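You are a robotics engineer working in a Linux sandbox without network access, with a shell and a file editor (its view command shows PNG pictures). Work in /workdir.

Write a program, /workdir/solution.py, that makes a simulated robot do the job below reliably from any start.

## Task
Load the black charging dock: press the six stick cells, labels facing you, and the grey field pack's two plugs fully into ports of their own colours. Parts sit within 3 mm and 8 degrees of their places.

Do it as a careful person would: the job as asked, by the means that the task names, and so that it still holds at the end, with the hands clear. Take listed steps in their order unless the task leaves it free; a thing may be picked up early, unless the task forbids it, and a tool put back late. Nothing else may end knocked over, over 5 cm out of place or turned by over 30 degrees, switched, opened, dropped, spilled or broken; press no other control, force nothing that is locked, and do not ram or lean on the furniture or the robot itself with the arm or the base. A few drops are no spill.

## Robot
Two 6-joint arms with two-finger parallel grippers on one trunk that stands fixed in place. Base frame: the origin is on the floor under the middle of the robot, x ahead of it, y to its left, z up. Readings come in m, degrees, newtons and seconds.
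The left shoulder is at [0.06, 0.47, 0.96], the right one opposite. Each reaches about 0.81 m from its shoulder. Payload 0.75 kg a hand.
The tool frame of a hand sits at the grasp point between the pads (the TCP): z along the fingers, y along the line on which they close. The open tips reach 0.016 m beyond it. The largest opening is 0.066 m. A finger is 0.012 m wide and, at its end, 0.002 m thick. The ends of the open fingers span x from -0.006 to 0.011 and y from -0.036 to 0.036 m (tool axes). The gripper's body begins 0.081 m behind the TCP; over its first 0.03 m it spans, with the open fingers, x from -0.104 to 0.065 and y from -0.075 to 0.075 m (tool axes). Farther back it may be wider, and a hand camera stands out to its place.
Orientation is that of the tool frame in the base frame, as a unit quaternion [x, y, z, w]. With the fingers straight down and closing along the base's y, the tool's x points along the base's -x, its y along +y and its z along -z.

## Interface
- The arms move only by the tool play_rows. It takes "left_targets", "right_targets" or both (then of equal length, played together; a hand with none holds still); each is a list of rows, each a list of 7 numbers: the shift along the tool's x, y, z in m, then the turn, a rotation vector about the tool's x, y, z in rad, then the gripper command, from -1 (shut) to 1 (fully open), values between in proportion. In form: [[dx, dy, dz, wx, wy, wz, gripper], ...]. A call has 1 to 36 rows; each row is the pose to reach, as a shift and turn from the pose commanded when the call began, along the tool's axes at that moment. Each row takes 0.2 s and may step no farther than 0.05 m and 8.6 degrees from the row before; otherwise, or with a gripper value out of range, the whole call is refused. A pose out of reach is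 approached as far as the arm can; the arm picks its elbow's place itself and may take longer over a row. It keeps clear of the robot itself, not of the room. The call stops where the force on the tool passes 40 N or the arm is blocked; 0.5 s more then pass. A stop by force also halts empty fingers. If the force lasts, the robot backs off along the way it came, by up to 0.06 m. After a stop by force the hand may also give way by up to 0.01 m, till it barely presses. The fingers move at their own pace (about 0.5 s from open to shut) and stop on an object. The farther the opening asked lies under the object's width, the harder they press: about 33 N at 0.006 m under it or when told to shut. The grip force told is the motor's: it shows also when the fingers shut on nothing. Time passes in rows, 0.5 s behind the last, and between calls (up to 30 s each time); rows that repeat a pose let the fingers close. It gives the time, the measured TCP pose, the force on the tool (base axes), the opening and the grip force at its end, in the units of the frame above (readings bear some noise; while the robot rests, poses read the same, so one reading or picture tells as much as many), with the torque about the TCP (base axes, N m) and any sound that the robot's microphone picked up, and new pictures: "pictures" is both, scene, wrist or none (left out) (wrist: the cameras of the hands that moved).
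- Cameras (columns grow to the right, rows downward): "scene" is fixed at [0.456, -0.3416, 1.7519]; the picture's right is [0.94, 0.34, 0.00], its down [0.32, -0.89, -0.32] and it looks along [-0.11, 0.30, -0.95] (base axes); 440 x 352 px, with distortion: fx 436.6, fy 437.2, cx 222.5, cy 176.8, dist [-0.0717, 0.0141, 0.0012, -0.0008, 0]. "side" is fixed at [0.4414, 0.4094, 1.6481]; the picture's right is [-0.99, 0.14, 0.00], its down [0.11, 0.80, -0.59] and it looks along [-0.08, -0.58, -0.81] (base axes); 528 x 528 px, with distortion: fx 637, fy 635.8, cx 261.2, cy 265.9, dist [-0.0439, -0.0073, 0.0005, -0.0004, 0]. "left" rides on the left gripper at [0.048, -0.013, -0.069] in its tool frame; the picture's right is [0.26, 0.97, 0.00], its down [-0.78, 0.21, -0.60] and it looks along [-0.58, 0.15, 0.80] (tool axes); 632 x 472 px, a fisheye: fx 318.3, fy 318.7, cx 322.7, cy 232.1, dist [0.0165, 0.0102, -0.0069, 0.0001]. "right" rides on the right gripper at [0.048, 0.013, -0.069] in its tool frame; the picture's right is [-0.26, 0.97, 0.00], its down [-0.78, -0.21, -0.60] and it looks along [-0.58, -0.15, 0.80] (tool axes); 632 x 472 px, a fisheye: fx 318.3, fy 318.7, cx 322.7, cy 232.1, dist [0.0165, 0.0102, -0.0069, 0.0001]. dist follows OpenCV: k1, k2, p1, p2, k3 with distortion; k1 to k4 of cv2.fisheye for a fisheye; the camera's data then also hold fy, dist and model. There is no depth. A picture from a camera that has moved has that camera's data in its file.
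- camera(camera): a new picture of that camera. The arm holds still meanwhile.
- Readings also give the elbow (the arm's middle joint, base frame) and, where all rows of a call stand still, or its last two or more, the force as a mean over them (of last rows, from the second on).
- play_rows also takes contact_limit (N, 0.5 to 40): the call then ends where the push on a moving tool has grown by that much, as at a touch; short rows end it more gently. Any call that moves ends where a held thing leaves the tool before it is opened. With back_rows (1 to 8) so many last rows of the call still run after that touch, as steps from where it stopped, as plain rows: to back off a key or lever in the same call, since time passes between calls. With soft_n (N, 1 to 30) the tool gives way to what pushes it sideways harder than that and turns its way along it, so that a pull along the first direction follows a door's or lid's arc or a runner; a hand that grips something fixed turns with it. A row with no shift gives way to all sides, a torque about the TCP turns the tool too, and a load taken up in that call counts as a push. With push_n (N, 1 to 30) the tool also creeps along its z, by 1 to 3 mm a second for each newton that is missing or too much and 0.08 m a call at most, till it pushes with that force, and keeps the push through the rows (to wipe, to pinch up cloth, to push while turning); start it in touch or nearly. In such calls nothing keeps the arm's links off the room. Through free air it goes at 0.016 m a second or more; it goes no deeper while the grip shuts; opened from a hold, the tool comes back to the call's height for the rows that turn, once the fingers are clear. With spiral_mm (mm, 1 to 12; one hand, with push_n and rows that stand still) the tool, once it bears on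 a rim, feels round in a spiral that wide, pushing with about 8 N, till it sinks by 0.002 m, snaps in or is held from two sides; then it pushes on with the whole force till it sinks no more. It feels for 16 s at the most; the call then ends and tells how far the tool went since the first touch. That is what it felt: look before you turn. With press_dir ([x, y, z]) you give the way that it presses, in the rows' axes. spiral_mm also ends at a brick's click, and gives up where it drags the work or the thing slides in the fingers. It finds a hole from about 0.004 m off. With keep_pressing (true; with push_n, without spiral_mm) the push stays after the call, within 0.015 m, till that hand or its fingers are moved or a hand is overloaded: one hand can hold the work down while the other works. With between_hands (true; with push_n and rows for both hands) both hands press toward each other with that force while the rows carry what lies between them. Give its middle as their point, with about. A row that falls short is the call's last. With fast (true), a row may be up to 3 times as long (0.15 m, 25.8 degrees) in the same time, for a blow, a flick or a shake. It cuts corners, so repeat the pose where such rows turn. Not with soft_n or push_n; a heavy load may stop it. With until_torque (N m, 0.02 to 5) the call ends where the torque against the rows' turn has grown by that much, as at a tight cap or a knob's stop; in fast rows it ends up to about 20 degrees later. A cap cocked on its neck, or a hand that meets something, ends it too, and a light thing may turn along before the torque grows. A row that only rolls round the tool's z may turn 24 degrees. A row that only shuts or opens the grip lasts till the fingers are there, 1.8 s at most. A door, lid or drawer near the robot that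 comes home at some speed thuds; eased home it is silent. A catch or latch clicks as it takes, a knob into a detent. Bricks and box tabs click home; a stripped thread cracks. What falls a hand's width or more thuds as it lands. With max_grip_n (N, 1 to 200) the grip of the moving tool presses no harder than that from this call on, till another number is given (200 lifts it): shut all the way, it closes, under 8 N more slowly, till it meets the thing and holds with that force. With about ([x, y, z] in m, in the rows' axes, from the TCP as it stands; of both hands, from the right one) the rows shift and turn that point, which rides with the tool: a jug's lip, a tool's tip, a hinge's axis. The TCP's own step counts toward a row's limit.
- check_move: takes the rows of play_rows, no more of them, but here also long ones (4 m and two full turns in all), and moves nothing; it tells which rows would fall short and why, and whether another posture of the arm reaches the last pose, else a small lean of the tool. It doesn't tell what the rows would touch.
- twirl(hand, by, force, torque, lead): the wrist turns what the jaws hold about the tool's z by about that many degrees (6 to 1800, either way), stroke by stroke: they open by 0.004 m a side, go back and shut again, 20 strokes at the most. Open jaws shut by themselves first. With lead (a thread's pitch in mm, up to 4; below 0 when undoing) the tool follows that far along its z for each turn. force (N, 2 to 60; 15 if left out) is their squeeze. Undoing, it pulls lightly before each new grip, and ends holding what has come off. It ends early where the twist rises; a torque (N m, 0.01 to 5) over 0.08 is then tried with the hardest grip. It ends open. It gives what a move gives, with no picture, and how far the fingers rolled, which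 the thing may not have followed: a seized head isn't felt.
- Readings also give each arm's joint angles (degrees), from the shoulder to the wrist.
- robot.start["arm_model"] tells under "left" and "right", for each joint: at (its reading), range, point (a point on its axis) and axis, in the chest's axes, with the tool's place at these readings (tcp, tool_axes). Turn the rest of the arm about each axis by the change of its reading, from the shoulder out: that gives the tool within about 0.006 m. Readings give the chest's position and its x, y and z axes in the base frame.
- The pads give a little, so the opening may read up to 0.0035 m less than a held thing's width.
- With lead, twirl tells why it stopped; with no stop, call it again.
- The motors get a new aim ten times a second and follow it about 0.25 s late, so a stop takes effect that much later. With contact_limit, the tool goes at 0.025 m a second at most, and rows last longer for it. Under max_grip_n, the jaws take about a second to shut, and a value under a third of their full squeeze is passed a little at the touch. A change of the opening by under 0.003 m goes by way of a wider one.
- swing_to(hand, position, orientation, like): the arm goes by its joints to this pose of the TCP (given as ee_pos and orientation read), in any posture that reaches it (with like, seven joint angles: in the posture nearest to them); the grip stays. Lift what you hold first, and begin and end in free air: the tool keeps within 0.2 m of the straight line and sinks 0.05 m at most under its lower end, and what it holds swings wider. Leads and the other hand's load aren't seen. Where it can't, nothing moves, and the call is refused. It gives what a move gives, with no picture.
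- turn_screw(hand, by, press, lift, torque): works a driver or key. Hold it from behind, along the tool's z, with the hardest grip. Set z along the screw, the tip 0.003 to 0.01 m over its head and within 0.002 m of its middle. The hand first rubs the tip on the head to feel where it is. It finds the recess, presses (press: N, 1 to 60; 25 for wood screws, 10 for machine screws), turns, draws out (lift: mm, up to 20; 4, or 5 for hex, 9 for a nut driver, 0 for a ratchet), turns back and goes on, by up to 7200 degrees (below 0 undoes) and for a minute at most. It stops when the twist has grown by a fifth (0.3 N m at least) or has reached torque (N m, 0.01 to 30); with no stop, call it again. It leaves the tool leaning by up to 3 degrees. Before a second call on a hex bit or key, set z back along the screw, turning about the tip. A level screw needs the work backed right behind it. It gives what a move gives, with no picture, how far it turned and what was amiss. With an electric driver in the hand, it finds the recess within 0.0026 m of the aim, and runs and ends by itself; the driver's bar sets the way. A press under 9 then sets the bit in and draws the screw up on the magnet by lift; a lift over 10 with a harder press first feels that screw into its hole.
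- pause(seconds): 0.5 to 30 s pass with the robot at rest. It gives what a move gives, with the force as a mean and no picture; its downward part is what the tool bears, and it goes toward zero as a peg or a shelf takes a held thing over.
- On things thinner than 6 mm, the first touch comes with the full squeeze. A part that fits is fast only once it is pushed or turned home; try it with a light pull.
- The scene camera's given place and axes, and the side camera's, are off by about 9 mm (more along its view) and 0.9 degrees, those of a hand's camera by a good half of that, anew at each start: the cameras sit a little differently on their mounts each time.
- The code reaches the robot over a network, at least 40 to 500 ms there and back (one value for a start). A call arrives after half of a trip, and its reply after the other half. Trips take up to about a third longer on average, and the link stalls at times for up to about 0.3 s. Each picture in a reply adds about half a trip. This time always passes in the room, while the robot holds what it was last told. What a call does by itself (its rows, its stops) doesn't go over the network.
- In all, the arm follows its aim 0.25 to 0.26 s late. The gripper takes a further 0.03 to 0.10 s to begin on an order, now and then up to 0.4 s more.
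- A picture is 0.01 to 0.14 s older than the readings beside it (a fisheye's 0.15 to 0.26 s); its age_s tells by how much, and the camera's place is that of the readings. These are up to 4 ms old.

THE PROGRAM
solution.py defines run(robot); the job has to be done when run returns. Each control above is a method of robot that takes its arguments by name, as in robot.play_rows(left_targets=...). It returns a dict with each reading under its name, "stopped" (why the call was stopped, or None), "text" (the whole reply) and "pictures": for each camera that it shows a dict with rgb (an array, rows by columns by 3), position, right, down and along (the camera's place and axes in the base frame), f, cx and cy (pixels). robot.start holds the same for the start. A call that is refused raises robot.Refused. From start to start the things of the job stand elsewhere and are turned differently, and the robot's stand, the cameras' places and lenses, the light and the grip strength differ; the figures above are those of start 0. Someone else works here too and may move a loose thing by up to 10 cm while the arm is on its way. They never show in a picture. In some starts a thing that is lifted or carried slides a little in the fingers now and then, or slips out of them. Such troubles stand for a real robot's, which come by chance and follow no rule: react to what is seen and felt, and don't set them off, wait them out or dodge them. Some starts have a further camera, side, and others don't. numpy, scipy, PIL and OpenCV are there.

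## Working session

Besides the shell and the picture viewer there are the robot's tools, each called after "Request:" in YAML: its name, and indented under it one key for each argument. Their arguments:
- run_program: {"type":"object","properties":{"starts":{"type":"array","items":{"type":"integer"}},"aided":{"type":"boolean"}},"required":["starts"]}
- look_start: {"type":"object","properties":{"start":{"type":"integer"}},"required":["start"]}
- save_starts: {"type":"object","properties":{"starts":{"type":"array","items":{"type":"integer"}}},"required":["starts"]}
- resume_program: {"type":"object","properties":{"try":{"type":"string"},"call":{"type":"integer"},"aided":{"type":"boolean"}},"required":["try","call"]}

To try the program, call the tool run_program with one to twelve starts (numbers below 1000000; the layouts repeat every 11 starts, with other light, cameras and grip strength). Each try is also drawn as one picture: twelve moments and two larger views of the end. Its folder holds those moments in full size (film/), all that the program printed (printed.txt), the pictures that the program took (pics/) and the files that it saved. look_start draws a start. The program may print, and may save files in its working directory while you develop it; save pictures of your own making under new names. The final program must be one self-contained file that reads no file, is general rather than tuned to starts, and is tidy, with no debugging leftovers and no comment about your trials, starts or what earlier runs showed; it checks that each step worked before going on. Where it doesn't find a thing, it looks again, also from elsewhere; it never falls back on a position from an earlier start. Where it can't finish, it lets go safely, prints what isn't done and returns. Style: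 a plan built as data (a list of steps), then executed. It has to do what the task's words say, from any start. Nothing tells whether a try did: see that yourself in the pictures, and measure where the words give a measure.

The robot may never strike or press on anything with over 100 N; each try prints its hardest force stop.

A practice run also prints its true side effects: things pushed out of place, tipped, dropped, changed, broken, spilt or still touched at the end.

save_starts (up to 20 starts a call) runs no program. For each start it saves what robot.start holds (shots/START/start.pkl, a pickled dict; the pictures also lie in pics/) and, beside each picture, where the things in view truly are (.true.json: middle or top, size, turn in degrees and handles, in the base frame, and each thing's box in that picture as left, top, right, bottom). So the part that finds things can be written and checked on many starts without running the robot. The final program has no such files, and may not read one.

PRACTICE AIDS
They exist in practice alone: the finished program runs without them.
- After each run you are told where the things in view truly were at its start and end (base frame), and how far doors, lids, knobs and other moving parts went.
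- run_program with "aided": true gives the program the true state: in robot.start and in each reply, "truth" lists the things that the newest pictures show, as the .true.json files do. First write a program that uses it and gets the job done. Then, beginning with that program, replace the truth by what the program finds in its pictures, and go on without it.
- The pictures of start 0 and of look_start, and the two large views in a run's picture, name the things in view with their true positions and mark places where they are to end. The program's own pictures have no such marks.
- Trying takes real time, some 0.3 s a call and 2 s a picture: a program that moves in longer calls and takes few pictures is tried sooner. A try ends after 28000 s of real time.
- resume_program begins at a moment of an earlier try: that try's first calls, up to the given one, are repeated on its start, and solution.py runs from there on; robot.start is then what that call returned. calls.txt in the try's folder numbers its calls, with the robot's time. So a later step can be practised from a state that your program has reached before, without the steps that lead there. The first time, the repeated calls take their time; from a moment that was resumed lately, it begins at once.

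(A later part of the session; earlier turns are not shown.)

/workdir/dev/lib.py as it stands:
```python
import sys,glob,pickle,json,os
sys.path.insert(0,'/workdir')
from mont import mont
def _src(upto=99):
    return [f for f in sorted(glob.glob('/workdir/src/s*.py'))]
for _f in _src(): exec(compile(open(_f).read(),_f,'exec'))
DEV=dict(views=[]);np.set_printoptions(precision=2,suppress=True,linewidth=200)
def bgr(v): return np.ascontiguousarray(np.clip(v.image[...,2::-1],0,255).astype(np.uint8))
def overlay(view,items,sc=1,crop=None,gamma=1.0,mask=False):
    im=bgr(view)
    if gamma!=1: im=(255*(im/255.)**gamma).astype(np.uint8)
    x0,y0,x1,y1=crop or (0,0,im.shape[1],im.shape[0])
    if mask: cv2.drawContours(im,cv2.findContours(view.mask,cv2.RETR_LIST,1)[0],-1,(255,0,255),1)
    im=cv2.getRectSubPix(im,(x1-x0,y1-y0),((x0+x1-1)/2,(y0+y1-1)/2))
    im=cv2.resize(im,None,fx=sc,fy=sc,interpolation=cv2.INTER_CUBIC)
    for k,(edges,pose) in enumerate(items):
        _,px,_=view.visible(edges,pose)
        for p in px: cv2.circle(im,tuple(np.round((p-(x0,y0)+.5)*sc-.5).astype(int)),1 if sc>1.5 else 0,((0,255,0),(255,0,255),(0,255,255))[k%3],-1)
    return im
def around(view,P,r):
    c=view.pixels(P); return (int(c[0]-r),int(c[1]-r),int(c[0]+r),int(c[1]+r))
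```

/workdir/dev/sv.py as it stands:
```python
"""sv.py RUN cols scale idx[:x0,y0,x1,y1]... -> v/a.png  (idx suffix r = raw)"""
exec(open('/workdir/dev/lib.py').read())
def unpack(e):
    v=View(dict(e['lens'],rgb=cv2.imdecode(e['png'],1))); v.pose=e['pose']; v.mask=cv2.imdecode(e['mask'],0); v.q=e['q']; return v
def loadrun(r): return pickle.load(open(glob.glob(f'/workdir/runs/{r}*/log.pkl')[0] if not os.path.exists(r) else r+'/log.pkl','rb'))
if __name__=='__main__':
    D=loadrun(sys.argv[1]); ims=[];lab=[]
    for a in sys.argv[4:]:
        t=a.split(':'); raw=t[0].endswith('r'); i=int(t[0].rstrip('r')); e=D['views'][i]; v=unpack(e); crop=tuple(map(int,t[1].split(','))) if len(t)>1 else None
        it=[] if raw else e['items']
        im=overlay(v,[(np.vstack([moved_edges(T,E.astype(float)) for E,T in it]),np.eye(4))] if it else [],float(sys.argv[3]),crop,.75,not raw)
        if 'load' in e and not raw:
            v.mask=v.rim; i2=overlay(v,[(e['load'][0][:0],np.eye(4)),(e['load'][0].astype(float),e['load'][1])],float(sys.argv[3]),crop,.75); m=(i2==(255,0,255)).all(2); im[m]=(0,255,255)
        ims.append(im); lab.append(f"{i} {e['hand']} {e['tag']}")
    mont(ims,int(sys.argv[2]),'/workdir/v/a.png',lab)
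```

View /workdir/v/a.png

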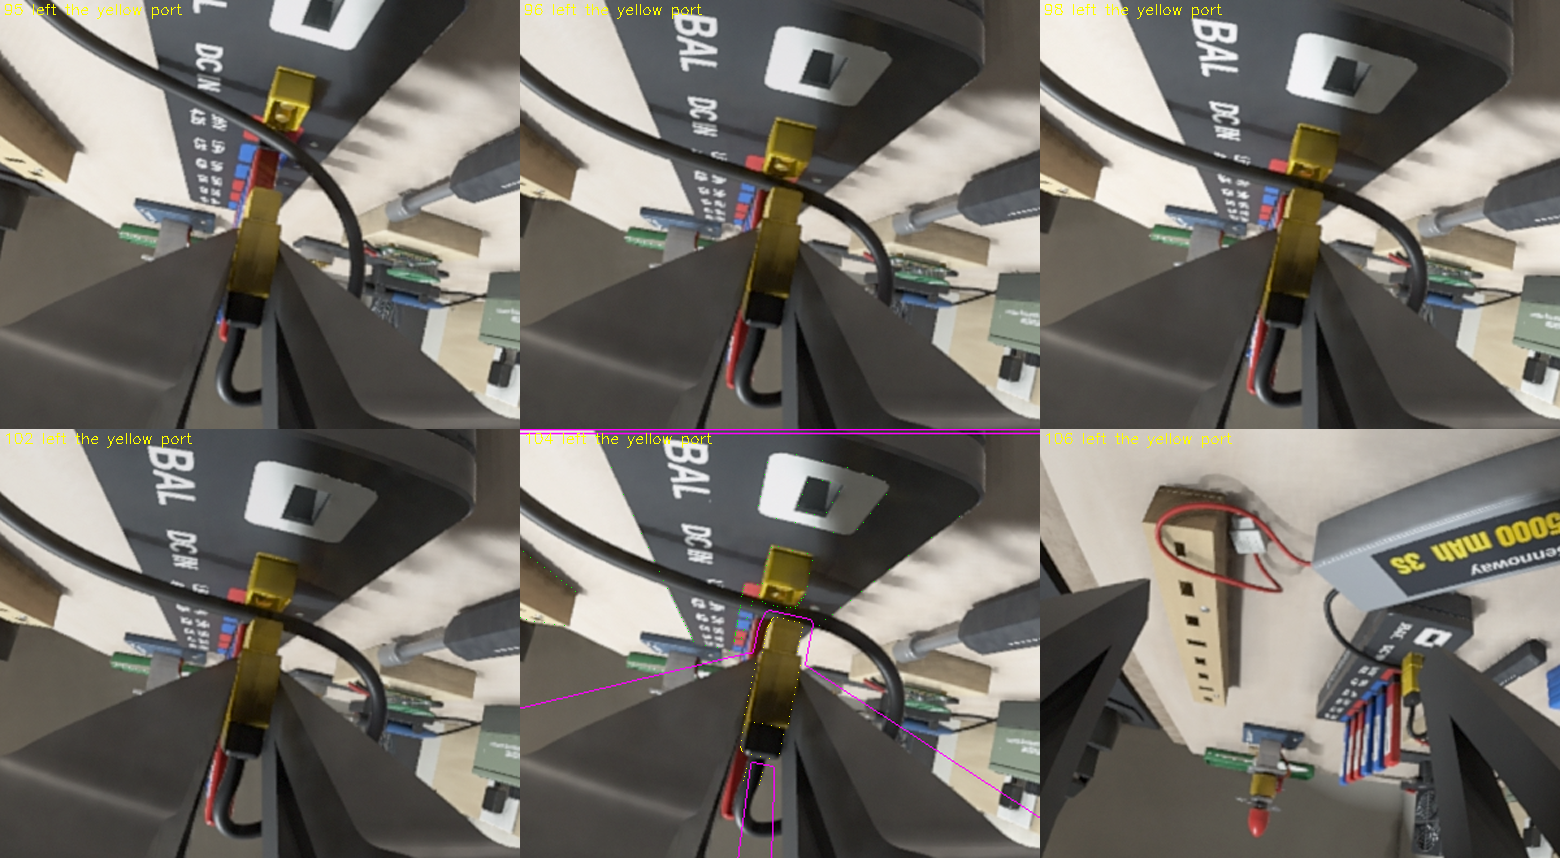

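```bash
cd /workdir; for s in 8 1; do echo "#### $s"; awk '/    pack/{f=1} f' runs/012_start$s/dev.txt | grep -v "^    pack\|^    axes\|^    fit\|lock True [0-9/]* [^l]*$" | cut -c1-190; done
```

```text
#### 8
    seek yellow plug 0.78 [-67.44 197.84   0.57]
    study yellow plug 0.73 0.05 (array([-68.12, 197.87,   1.06]), 32, -82)
    study yellow plug 0.7 0.08 (array([-68.16, 197.94,   1.04]), 32, -81)
    seek white plug 0.64 [-200.54  195.11    0.45]
    study white plug 0.63 0.0 (array([-200.7 ,  195.37,    0.51]), 14, 148)
plan 4 9.08
MOVE yellow plug left side 180 tilt 10 10.0 the wide spare slot 180
MOVE white plug right side 0 tilt 35 10.0 the white port 0
MOVE yellow plug right side 270 tilt 0 10.0 the yellow port 0
==  yellow plug the wide spare slot call 274
    confirm 0.73 [ 0.   -0.01 -0.04  0.04 -0.14  0.41]
    confirm 0.68 [ 0.   -0.01  0.01  0.07 -0.01  0.05]
    grasp error [0.2  0.6  0.41]
    width 14.6
  [v66 c288] left lock True 78/86 [0.02 0.01 0.05][-0.36 -0.05  0.29] load [31]/[43] [0.11 0.67 0.  ][ 0.09 -0.02  0.06] at [-71.36 197.68  24.89]
  [v67 c290] left lock True 85/94 [0.07 0.02 0.11][ 0.2  -0.34  0.21] load [37]/[43] [0.44 0.73 0.09][ 0.2   0.04 -0.02] at [-138.9   181.77   41.73]
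  [v68 c292] left lock True 73/82 [ 0.01 -0.12 -0.04][-0.2   0.08 -0.37] load [39]/[43] [ 0.54 -0.12  0.02][ 0.01  0.07 -0.  ] at [-138.25  179.64   27.78]
    feel [-0.86 -0.28 -4.4 ] [ 0.01  0.31  0.33 -0.2  -0.1   0.09] 0 -1.6
    press [0.86 0.28 2.6 ] [ 0.01  0.31  0.33 -0.2  -0.1   0.09]
    press [0.69 0.36 2.18] [-0.05 -0.    0.27 -0.01 -0.1   0.05]
    press [0.69 0.36 2.18] [-0.1  -0.3   0.16  0.11 -0.    0.05]
    press [0.63 0.4  2.26] [-0.17 -0.81  0.43  0.29 -0.22 -0.04]
    press [0.59 0.52 2.18] [-0.18 -1.    0.28  0.33 -0.14 -0.01]
    press [0.54 0.57 2.2 ] [-0.19 -1.05 -0.2   0.35  0.23  0.2 ]
    press [0.44 0.68 2.2 ] [-0.21 -1.28 -0.34  0.42  0.44  0.18]
    press [0.34 0.78 2.2 ] [-0.23 -1.52 -0.3   0.49  0.63  0.22]
    seated yellow plug the wide spare slot 0.14 [-0.02 -0.01  3.54] 1.1
Setback: the yellow plug does not sit in the wide spare slot.
    seek yellow plug 0.8 [-62.95 170.62   1.46]
    study yellow plug 0.76 0.09 (array([-63.94, 170.93,   2.05]), 19, -137)
    study white plug 0.62 0.0 (array([-200.82,  195.68,    0.45]), 15, -31)
    study white plug 0.63 0.0 (array([-200.67,  195.42,    0.38]), 14, 149)
plan 4 5.5
MOVE white plug right side 0 tilt 35 10.0 the white port 0
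MOVE yellow plug right side 90 tilt 35 10.0 the wide spare slot 0
MOVE yellow plug right side 0 tilt 55 10.0 the yellow port 0
==  white plug the white port call 359
    confirm 0.67 [ 0.01  0.   -0.02 -0.19  0.09  0.18]
    confirm 0.66 [ 0.   -0.    0.   -0.46 -0.02  0.12]
    grasp error [1.   1.1  0.47]
    width 14.1
  [v86 c371] right lock True 22/25 [0.05 0.06 0.19][ 0.51 -0.63 -0.23] load [27]/[44] [-0.17 -1.49 -0.04][-0.9   0.03 -0.79] at [-202.11  191.73   28.45]
  [v87 c374] right lock True 117/121 [ 0.13 -0.01  0.1 ][ 0.22 -0.46 -0.38] load [29]/[44] [ 0.12  0.98 -0.3 ][ 0.32  0.06 -0.29] at [ -1.96 181.64  40.43]
  [v88 c376] right lock True 84/95 [-0.08  0.08  0.02][ 0.28 -0.    0.14] load [29]/[44] [ 0.12  0.23 -0.24][ 0.15  0.13 -0.21] at [ -0.91 179.8   25.63]
    feel [-0.76  1.99  0.74] [ 0.07 -0.17  0.35  0.14  0.05  0.09] 0 -1.6
    feel [0.03 2.41 0.73] [ 0.01 -0.5   0.39 -0.06  0.13 -0.21] 0 1.6
    feel [0.16 2.31 0.74] [ 0.09 -0.48  0.44 -0.17 -0.65  0.05] -0.2 -1.6
    feel [0.09 2.13 0.64] [ 0.04 -0.53  0.47 -0.3  -0.13 -0.19] -0.4 0.8
    feel [-0.89  1.91  0.76] [ 0.27 -0.36  0.24 -0.15 -0.66  0.09] -0.4 -4.0
    feel [-0.85  2.01  0.75] [ 0.21 -0.51  0.22 -0.12  0.35 -0.41] 0.3 0.1
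    feel [-0.86  2.02  0.75] [ 0.22 -0.48  0.18  0.54 -0.49 -0.3 ] 1.1 -4.0
    feel [0.29 2.51 0.66] [ 0.29 -0.44  0.3  -0.13  0.15 -0.  ] 2.0 -0.5
    feel [0.8  1.97 0.87] [ 0.33 -0.47  0.29  0.06 -0.53  0.04] 2.6 -4.0
    feel [1.46 1.95 0.87] [ 0.3  -0.45  0.25 -0.17  0.11  0.1 ] 3.0 -1.4
    feel [2.06 1.82 0.87] [ 0.27 -0.51  0.33 -0.01 -0.65  0.1 ] 3.2 -4.0
    feel [2.41 1.39 0.59] [ 0.3  -0.27 -0.02 -0.27  0.33  0.1 ] 3.3 -1.9
    feel [2.8  1.2  0.49] [ 0.25 -0.48 -0.03 -0.03 -0.2   0.06] 3.4 -4.0
    feel [3.01 1.08 0.58] [ 0.21 -0.55  0.03 -0.18  0.17 -0.2 ] 3.4 -2.0
  [v89 c397] right lock True 83/101 [0.06 0.01 0.03][ 0.18 -0.4  -0.44] load [34]/[44] [ 0.39  1.12 -0.41][ 0.23  0.18 -0.24] at [ -0.4  179.58  26.95]
    feel [-2.24  0.45 -0.01] [ 0.09 -0.29  0.44 -0.06 -0.07  0.13] 0 -1.6
    feel [-2.3   0.37 -1.19] [ 0.13 -0.38  0.47 -0.37  0.3   0.29] 0 1.6
    feel [-1.92  0.33 -2.38] [ 0.09 -0.51  0.12  0.09 -0.22 -0.39] 0 -1.6
    press [-1.92  0.34  4.02] [ 0.09 -0.51  0.12  0.09 -0.22 -0.39]
  !! c405 play_rows None ['heard: snap']
    press [-2.    0.78  1.65] [ 0.07 -0.59 -0.01  0.33  0.11 -0.14]
    seated white plug the white port 0.51 [-0.25  0.39  0.31] 0.6
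    study yellow plug 0.71 0.1 (array([-63.64, 170.84,   1.61]), 19, -137)
plan 3 3.94
MOVE yellow plug right side 90 tilt 35 10.0 the wide spare slot 0
MOVE yellow plug right side 0 tilt 55 10.0 the yellow port 0
==  yellow plug the wide spare slot call 427
    confirm 0.79 [ 0.02 -0.02  0.01  0.31  0.04  0.07]
    confirm 0.69 [ 0.01 -0.    0.01 -0.01  0.19  0.2 ]
    grasp error [ 0.01 -0.22  0.74]
    width 6.8999999999999995
  [v97 c438] right lock True 39/51 [ 0.04 -0.05  0.05][ 0.   -0.67  0.16] load [28]/[28] [-0.67  0.91 -0.61][ 0.05 -0.09 -0.46] at [-64.45 169.3   27.06]
  [v98 c441] right lock True 63/66 [0.06 0.06 0.11][ 0.46  0.02 -0.31] load [19]/[28] [ 0.06 -0.02  0.09][-0.29 -0.   -0.07] at [-133.27  179.34   43.21]
  [v99 c443] right lock True 42/46 [-0.02  0.08 -0.02][0.18 0.33 0.02] load [23]/[29] [0.07 0.39 0.13][ 0.35 -0.03 -0.09] at [-133.81  181.06   27.7 ]
    feel [-0.7   0.77 -4.02] [-0.02  0.11  0.26 -0.04 -0.18 -0.26] 0 -1.6
    press [-0.77 -0.7   2.98] [-0.02  0.11  0.26 -0.04 -0.18 -0.26]
    press [-0.93 -0.66  1.84] [-0.09 -0.03 -0.03 -0.08  0.27 -0.1 ]
    press [-0.68 -0.18  1.67] [-0.17 -0.32 -0.04  0.13  0.34 -0.12]
    press [-0.09  0.2   1.67] [-0.25 -0.61 -0.15  0.27  0.4  -0.15]
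    press [0.12 0.4  1.67] [-0.32 -0.87 -0.27  0.27  0.67 -0.02]
    press [0.27 0.47 1.58] [-0.4  -1.18 -0.11  0.51  0.51 -0.24]
    press [0.44 0.43 1.52] [-0.4  -1.53 -0.12  0.45  0.45 -0.05]
    seated yellow plug the wide spare slot 0.6 [-0.22  0.12  1.19] 7.2
    study yellow plug 0.78 0.11 (array([-136.24,  182.06,   19.61]), 10, -5)
plan 2 1.68
MOVE yellow plug right side 0 tilt 55 10.0 the yellow port 0
==  yellow plug the yellow port call 475
    confirm 0.51 [ 0.01 -0.04 -0.08  1.11  0.34  0.04]
    confirm 0.7 [-0.01  0.01  0.03 -1.79 -0.16  0.12]
    grasp error [ 0.23 -0.25  0.31]
    width 14.6
  [v107 c487] right lock True 96/106 [-0.02 -0.04  0.06][ 0.05 -0.29 -0.02] load [39]/[43] [ 0.73 -1.07 -1.32][ 0.35  0.31 -0.03] at [-137.22  181.93   39.34]
  [v108 c489] right lock True 84/100 [-0.01  0.03  0.15][ 0.69  0.23 -0.28] load [29]/[44] [ 0.56  0.74 -0.73][0.24 0.15 0.06] at [ -1.75 150.15  49.09]
  [v109 c491] right lock True 81/98 [ 0.01  0.04 -0.17][-0.36 -0.85  0.18] load [35]/[43] [ 0.56 -0.28 -1.1 ][-0.1   0.26 -0.06] at [ -0.17 149.97  34.42]
    feel [-0.75  1.29  0.4 ] [ 0.04 -0.25  0.39 -0.31 -0.11  0.63] 0 -1.6
    feel [-0.64  1.4   0.3 ] [ 0.02 -0.48  0.38 -0.19  0.23  0.27] 0 1.6
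    feel [-0.79  1.32  0.27] [ 0.14 -0.44  0.45 -0.8  -0.4   0.64] 0.1 -1.6
    feel [-0.63  1.34  0.25] [ 0.15 -0.41  0.26 -0.2   0.49 -0.35] 0.4 1.5
    feel [-0.88  1.27  0.28] [ 0.26 -0.42  0.22 -0.54 -0.44  0.25] 0.8 -3.4
    feel [-0.47  1.44  0.16] [ 0.28 -0.45  0.33 -0.25  0.68  0.25] 1.5 1.4
    feel [-0.69  1.29  0.21] [ 0.4  -0.41  0.3  -0.57 -0.4   0.65] 2.1 -4.0
    feel [0.66 2.67 0.22] [ 0.23 -0.44  0.22  0.13  0.27 -0.3 ] 2.9 1.2
    feel [0.55 1.75 0.39] [ 0.34 -0.45  0.28 -0.4  -0.6   0.48] 3.3 -4.0
    feel [1.04 1.88 0.42] [ 0.34 -0.42  0.22  0.06  0.47  0.12] 3.8 0.2
    feel [1.34 1.52 0.47] [ 0.29 -0.57  0.42 -0.32 -0.77  0.44] 4.3 -4.0
    feel [1.81 1.6  0.6 ] [ 0.32 -0.38  0.27  0.13  0.31 -0.06] 4.7 -0.3
    feel [2.02 1.23 0.56] [ 0.35 -0.45  0.33 -0.28 -0.51  0.2 ] 5.1 -4.0
    feel [2.72 1.34 0.4 ] [ 0.32 -0.39  0.28 -0.    0.35  0.13] 5.5 -0.6
    feel [3.18 1.43 0.38] [ 0.36 -0.39  0.28 -0.57 -0.42  0.6 ] 5.7 -4.0
  [v110 c513] right lock True 80/102 [ 0.   -0.12  0.16][0.33 0.09 0.07] load [38]/[44] [ 0.4   1.66 -0.64][ 0.1   0.21 -0.04] at [  0.13 151.8   37.39]
    feel [-0.54 -0.96  0.89] [-0.09 -0.33  0.51 -0.12 -0.18  0.03] 0 -1.6
    feel [-0.56 -0.82  0.78] [-0.07 -0.44  0.42  0.04  0.31 -0.17] 0 1.6
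    feel [-0.49 -0.74  0.75] [ 0.02 -0.43  0.49 -0.53 -0.39  0.36] 0.2 -1.6
    feel [-0.65  0.45 -0.63] [ 0.09 -0.25  0.35 -0.14  0.71  0.09] 0.4 3.0
    feel [-0.85  0.35 -1.02] [ 0.12 -0.77  0.38 -0.53 -0.52  0.27] 0.4 -1.9
    feel [-0.71  0.84 -1.96] [ 0.18 -0.93  0.39 -0.53  0.72  0.32] 0.4 3.0
    press [-0.7   0.84  5.04] [ 0.18 -0.93  0.39 -0.53  0.72  0.32]
    press [-0.42  1.03  4.71] [ 0.04 -1.11  0.11  0.21  0.6  -0.24]
    press [-0.12  1.06  4.31] [ 0.02 -1.31  0.18 -0.43  0.47 -0.05]
    press [0.08 1.   3.97] [-0.   -1.46  0.01 -0.19  0.57 -0.17]
    press [-0.17  0.94  3.84] [ 0.06 -1.68 -0.07 -0.15  0.76 -0.41]
    press [0.23 1.   3.47] [ 0.11 -1.87 -0.02 -0.65  0.67 -0.19]
  !! c529 play_rows None ['heard: snap']
    press [-0.12  0.84  0.51] [ 0.16 -1.89 -0.02 -0.4   0.62 -0.13]
    seated yellow plug the yellow port 0.65 [0.   0.19 0.78] 1.7
    seated yellow plug the yellow port 0.72 [-0.06  0.51  0.85] 3.0
    seated white plug the white port 0.7 [-0.03  0.2   0.28] 1.1
    seated blue cell the blue port 1 0.83 [-0.09 -0.16 -0.15] 0.5
    seated red cell the red port 2 0.86 [-0.17 -0.14 -0.05] 0.5
    seated red cell the red port 3 0.89 [-0.04 -0.22  0.  ] 1.1
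    seated blue cell the blue port 4 0.87 [-0.3  -0.11  0.12] 1.5
    seated blue cell the blue port 5 0.86 [-0.04 -0.04 -0.22] 1.1
    seated red cell the red port 6 0.84 [-0.11  0.14 -0.12] 1.0
All cells and plugs are docked.
calls 550 views 118 cpu 267
#### 1
    seek yellow plug 0.74 [-97.43 239.7    0.8 ]
    study yellow plug 0.66 0.06 (array([-97.5 , 239.55,   0.02]), 1, 147)
    seek white plug 0.72 [-67.42 229.36  -0.03]
    study white plug 0.67 0.0 (array([-67.11, 229.49,  -0.54]), 2, 57)
plan 3 14.13
MOVE white plug left side 0 tilt 35 10.0 the white port 0
MOVE yellow plug left side 270 tilt 30 10.0 the yellow port 0
==  white plug the white port call 298
    confirm 0.74 [ 0.02 -0.    0.02 -0.57  0.44  0.42]
    confirm 0.84 [-0.05  0.06 -0.04 -0.54 -0.39  0.7 ]
    grasp error [-0.98 -0.32 -2.81]
    width 14.1
  [v69 c309] left lock True 56/77 [ 0.03  0.   -0.11][-0.23  0.26 -0.08] load [37]/[57] [ 0.14  2.93 -0.14][-0.97 -0.43 -0.34] at [-67.73 227.41  30.22]
  [v70 c311] left lock True 89/105 [-0.06 -0.13  0.06][-0.26 -0.26  0.03] load [37]/[56] [-0.5   1.3   0.07][-0.35 -0.47  0.31] at [ -0.2  179.04  40.22]
  [v71 c313] left lock True 72/92 [-0.04  0.01 -0.06][-0.12 -0.3   0.38] load [32]/[56] [-0.38  2.45  0.16][-0.39 -0.55  0.28] at [  0.31 179.85  25.65]
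    feel [-0.1   0.08 -0.11] [ 0.13 -0.11  0.26  0.06 -0.28  0.35] 0 -1.6
    feel [ 0.22  0.11 -0.97] [ 0.1  -0.24 -0.06 -0.23 -0.28  0.34] 0 1.6
    feel [ 0.34 -0.52 -2.39] [ 0.13 -0.63 -0.1   0.1   0.25  0.51] 0 -1.6
    press [ 0.34 -0.52  4.01] [ 0.13 -0.63 -0.1   0.1   0.25  0.51]
  !! c321 play_rows None ['heard: snap']
    press [ 0.17 -1.28  2.03] [ 0.37 -0.64 -0.29 -0.1   0.68  0.52]
    seated white plug the white port 0.63 [-0.07 -0.37  1.03] 2.5
    study yellow plug 0.7 0.13 (array([-97.54, 239.42,  -0.05]), 1, 146)
plan 2 7.21
MOVE yellow plug left side 270 tilt 35 10.0 the yellow port 0
==  yellow plug the yellow port call 339
    confirm 0.26 [-0.04  0.06 -0.07  1.34 -0.29  0.07]
    confirm 0.83 [-0.05  0.29  0.13 -0.4   0.57  1.47]
    confirm 0.25 [-0.01  0.03  0.08 -3.5  -1.11  0.22]
    confirm 0.25 [-0.03  0.08  0.03 -1.27 -0.47  0.44]
Setback: the yellow plug is not where it was.
    seek yellow plug 0.64 [-92.38 240.35   0.26]
    study yellow plug 0 0 None
    seek yellow plug 0.72 [-87.79 241.05  -3.  ]
    study yellow plug 0 0 None
    seek yellow plug 0.83 [142.02 349.47   0.13]
  [v100 c405] left lock False 0/0 [ 0.  0. -0.][ 0.  0. -0.]
  [v101 c407] left lock False 0/0 [-0. -0.  0.][ 0. -0.  0.]
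  [v102 c409] left lock False 0/0 [ 0. -0.  0.][ 0. -0.  0.]
    study yellow plug 0.84 0.08 (array([135.98, 351.02,   5.58]), 89, 85)
plan 1 0
    seated white plug the white port 0.74 [-0.11 -0.41  1.05] 4.1
  [v107 c421] left lock False 0/0 [0. 0. 0.][0. 0. 0.]
  [v108 c423] left lock False 0/0 [-0. -0.  0.][ 0. -0. -0.]
    study yellow plug 0.79 0.12 (array([138.21, 350.73,   3.65]), 90, 87)
plan 1 0
    seated white plug the white port 0.77 [-0.05 -0.41  1.11] 3.9
  [v113 c434] left lock False 0/0 [-0.  0.  0.][-0.  0.  0.]
  [v114 c436] left lock False 0/0 [0. 0. 0.][-0.  0.  0.]
    study yellow plug 0.77 0.04 (array([137.44, 350.64,   4.98]), 94, 88)
  [v116 c440] left lock False 0/0 [-0. -0.  0.][-0.  0.  0.]
    study yellow plug 0.78 0.06 (array([137.5 , 350.76,   4.56]), 93, 88)
plan 1 0
    seated white plug the white port 0.79 [-0.04 -0.45  1.16] 4.0
    seated blue cell the blue port 1 0.87 [-0.19  0.18 -0.14] 0.5
    seated red cell the red port 2 0.91 [-0.27  0.18 -0.04] 0.6
    seated red cell the red port 3 0.92 [-0.28  0.02  0.1 ] 1.4
    seated blue cell the blue port 4 0.89 [-0.22 -0.12 -0.1 ] 1.2
    seated blue cell the blue port 5 0.85 [-0.29 -0.21 -0.1 ] 1.1
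    seated red cell the red port 6 0.9 [-0.36 -0.21  0.09] 1.4
Not docked: yellow plug.
calls 454 views 123 cpu 249
```

```bash
cd /workdir; awk '/==  yellow plug the yellow port call 339/{f=1} f' runs/012_start1/dev.txt | grep -v "^    pack" | cut -c1-130 | head -42; python3 dev/sv.py 012_start1 4 .75 73r 74r 75r 76r 77r 78r 83r 84r 85r 86r 79r 80r
```

```text
==  yellow plug the yellow port call 339
  [v77 c341] left lock True 59/71 [ 0.04 -0.02  0.03][-0.45  0.1   0.35]
    confirm 0.26 [-0.04  0.06 -0.07  1.34 -0.29  0.07]
    confirm 0.83 [-0.05  0.29  0.13 -0.4   0.57  1.47]
  [v78 c343] left lock True 42/54 [ 0.    0.06 -0.01][-0.36  0.25  0.01]
    confirm 0.25 [-0.01  0.03  0.08 -3.5  -1.11  0.22]
    confirm 0.25 [-0.03  0.08  0.03 -1.27 -0.47  0.44]
Setback: the yellow plug is not where it was.
  [v79 c348] left lock True 130/153 [ 0.03 -0.03 -0.08][-0.21 -0.14  0.03]
  [v80 c350] left lock True 160/174 [-0.24 -0.1   0.02][-0.39  0.58  0.45]
  [v81 c353] left lock True 102/105 [-0.05  0.    0.1 ][ 0.1  -0.15  0.26]
  [v82 c356] left lock True 161/165 [ 0.01 -0.02 -0.11][-0.38 -0.05  0.24]
    axes [0.8  0.73 0.72 0.7  0.67] [ 74.52 385.31   6.74] [ 0.37  0.91 -0.2 ]
    fit [0.63, 0.59, 0.64, 0.39, 0.64]
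    seek yellow plug 0.64 [-92.38 240.35   0.26]
  [v83 c359] left lock True 179/212 [ 0.04 -0.29 -0.05][-0.47 -0.05  0.15]
  [v84 c362] left lock True 152/168 [-0.18  0.07 -0.13][-0.21  0.37  0.19]
  [v85 c365] left lock True 114/122 [-0.11  0.05  0.01][-0.15 -0.43  0.62]
  [v86 c367] left lock True 45/61 [-0.1  -0.28  0.11][-0.01  0.27 -0.47]
    fit []
    study yellow plug 0 0 None
  [v87 c369] left lock True 133/138 [ 0.01  0.09 -0.16][-0.22  0.03  0.18]
  [v88 c372] left lock True 194/195 [-0.17  0.01 -0.09][-0.06  0.38  0.71]
  [v89 c375] left lock True 141/143 [-0.06 -0.03  0.1 ][ 0.09 -0.03  0.22]
  [v90 c378] left lock True 179/192 [ 0.02  0.08 -0.05][ 0.08 -0.22  0.08]
    axes [0.79 0.78 0.75 0.75 0.73] [-96.51 237.87  10.16] [-0.25  0.1   0.96]
    fit [0.67, 0.68, 0.66, 0.68, 0.69]
    seek yellow plug 0.72 [-87.79 241.05  -3.  ]
  [v91 c381] left lock True 169/198 [ 0.01 -0.24 -0.02][-0.45  0.14 -0.04]
  [v92 c384] left lock True 147/167 [-0.15  0.13 -0.15][-0.08  0.34  0.14]
  [v93 c387] left lock True 108/121 [-0.13 -0.    0.03][-0.08 -0.38  0.51]
  [v94 c389] left lock True 43/60 [-0.17 -0.35  0.03][ 0.01  0.86 -1.52]
    fit []
    study yellow plug 0 0 None
  [v95 c391] left lock True 124/128 [0.02 0.04 0.06][-0.13 -0.39  0.87]
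  [v96 c393] left lock True 152/172 [-0.07 -0.02 -0.13][-0.5   0.36 -0.01]
  [v97 c396] left lock True 36/40 [ 0.04 -0.1   0.17][ 0.23 -0.32 -0.1 ]
  [v98 c399] left lock True 159/161 [-0.06 -0.06 -0.14][-0.5   0.18  0.13]
    axes [0.97 0.97 0.94 0.93 0.92] [145.11 335.54   2.56] [-0.36 -0.91  0.2 ]
    fit [0.85, 0.81, 0.8, 0.8, 0.83]
    seek yellow plug 0.83 [142.02 349.47   0.13]
  [v99 c402] left lock True 146/186 [ 0.22 -0.22  0.04][-0.44 -0.12 -0.42]
```

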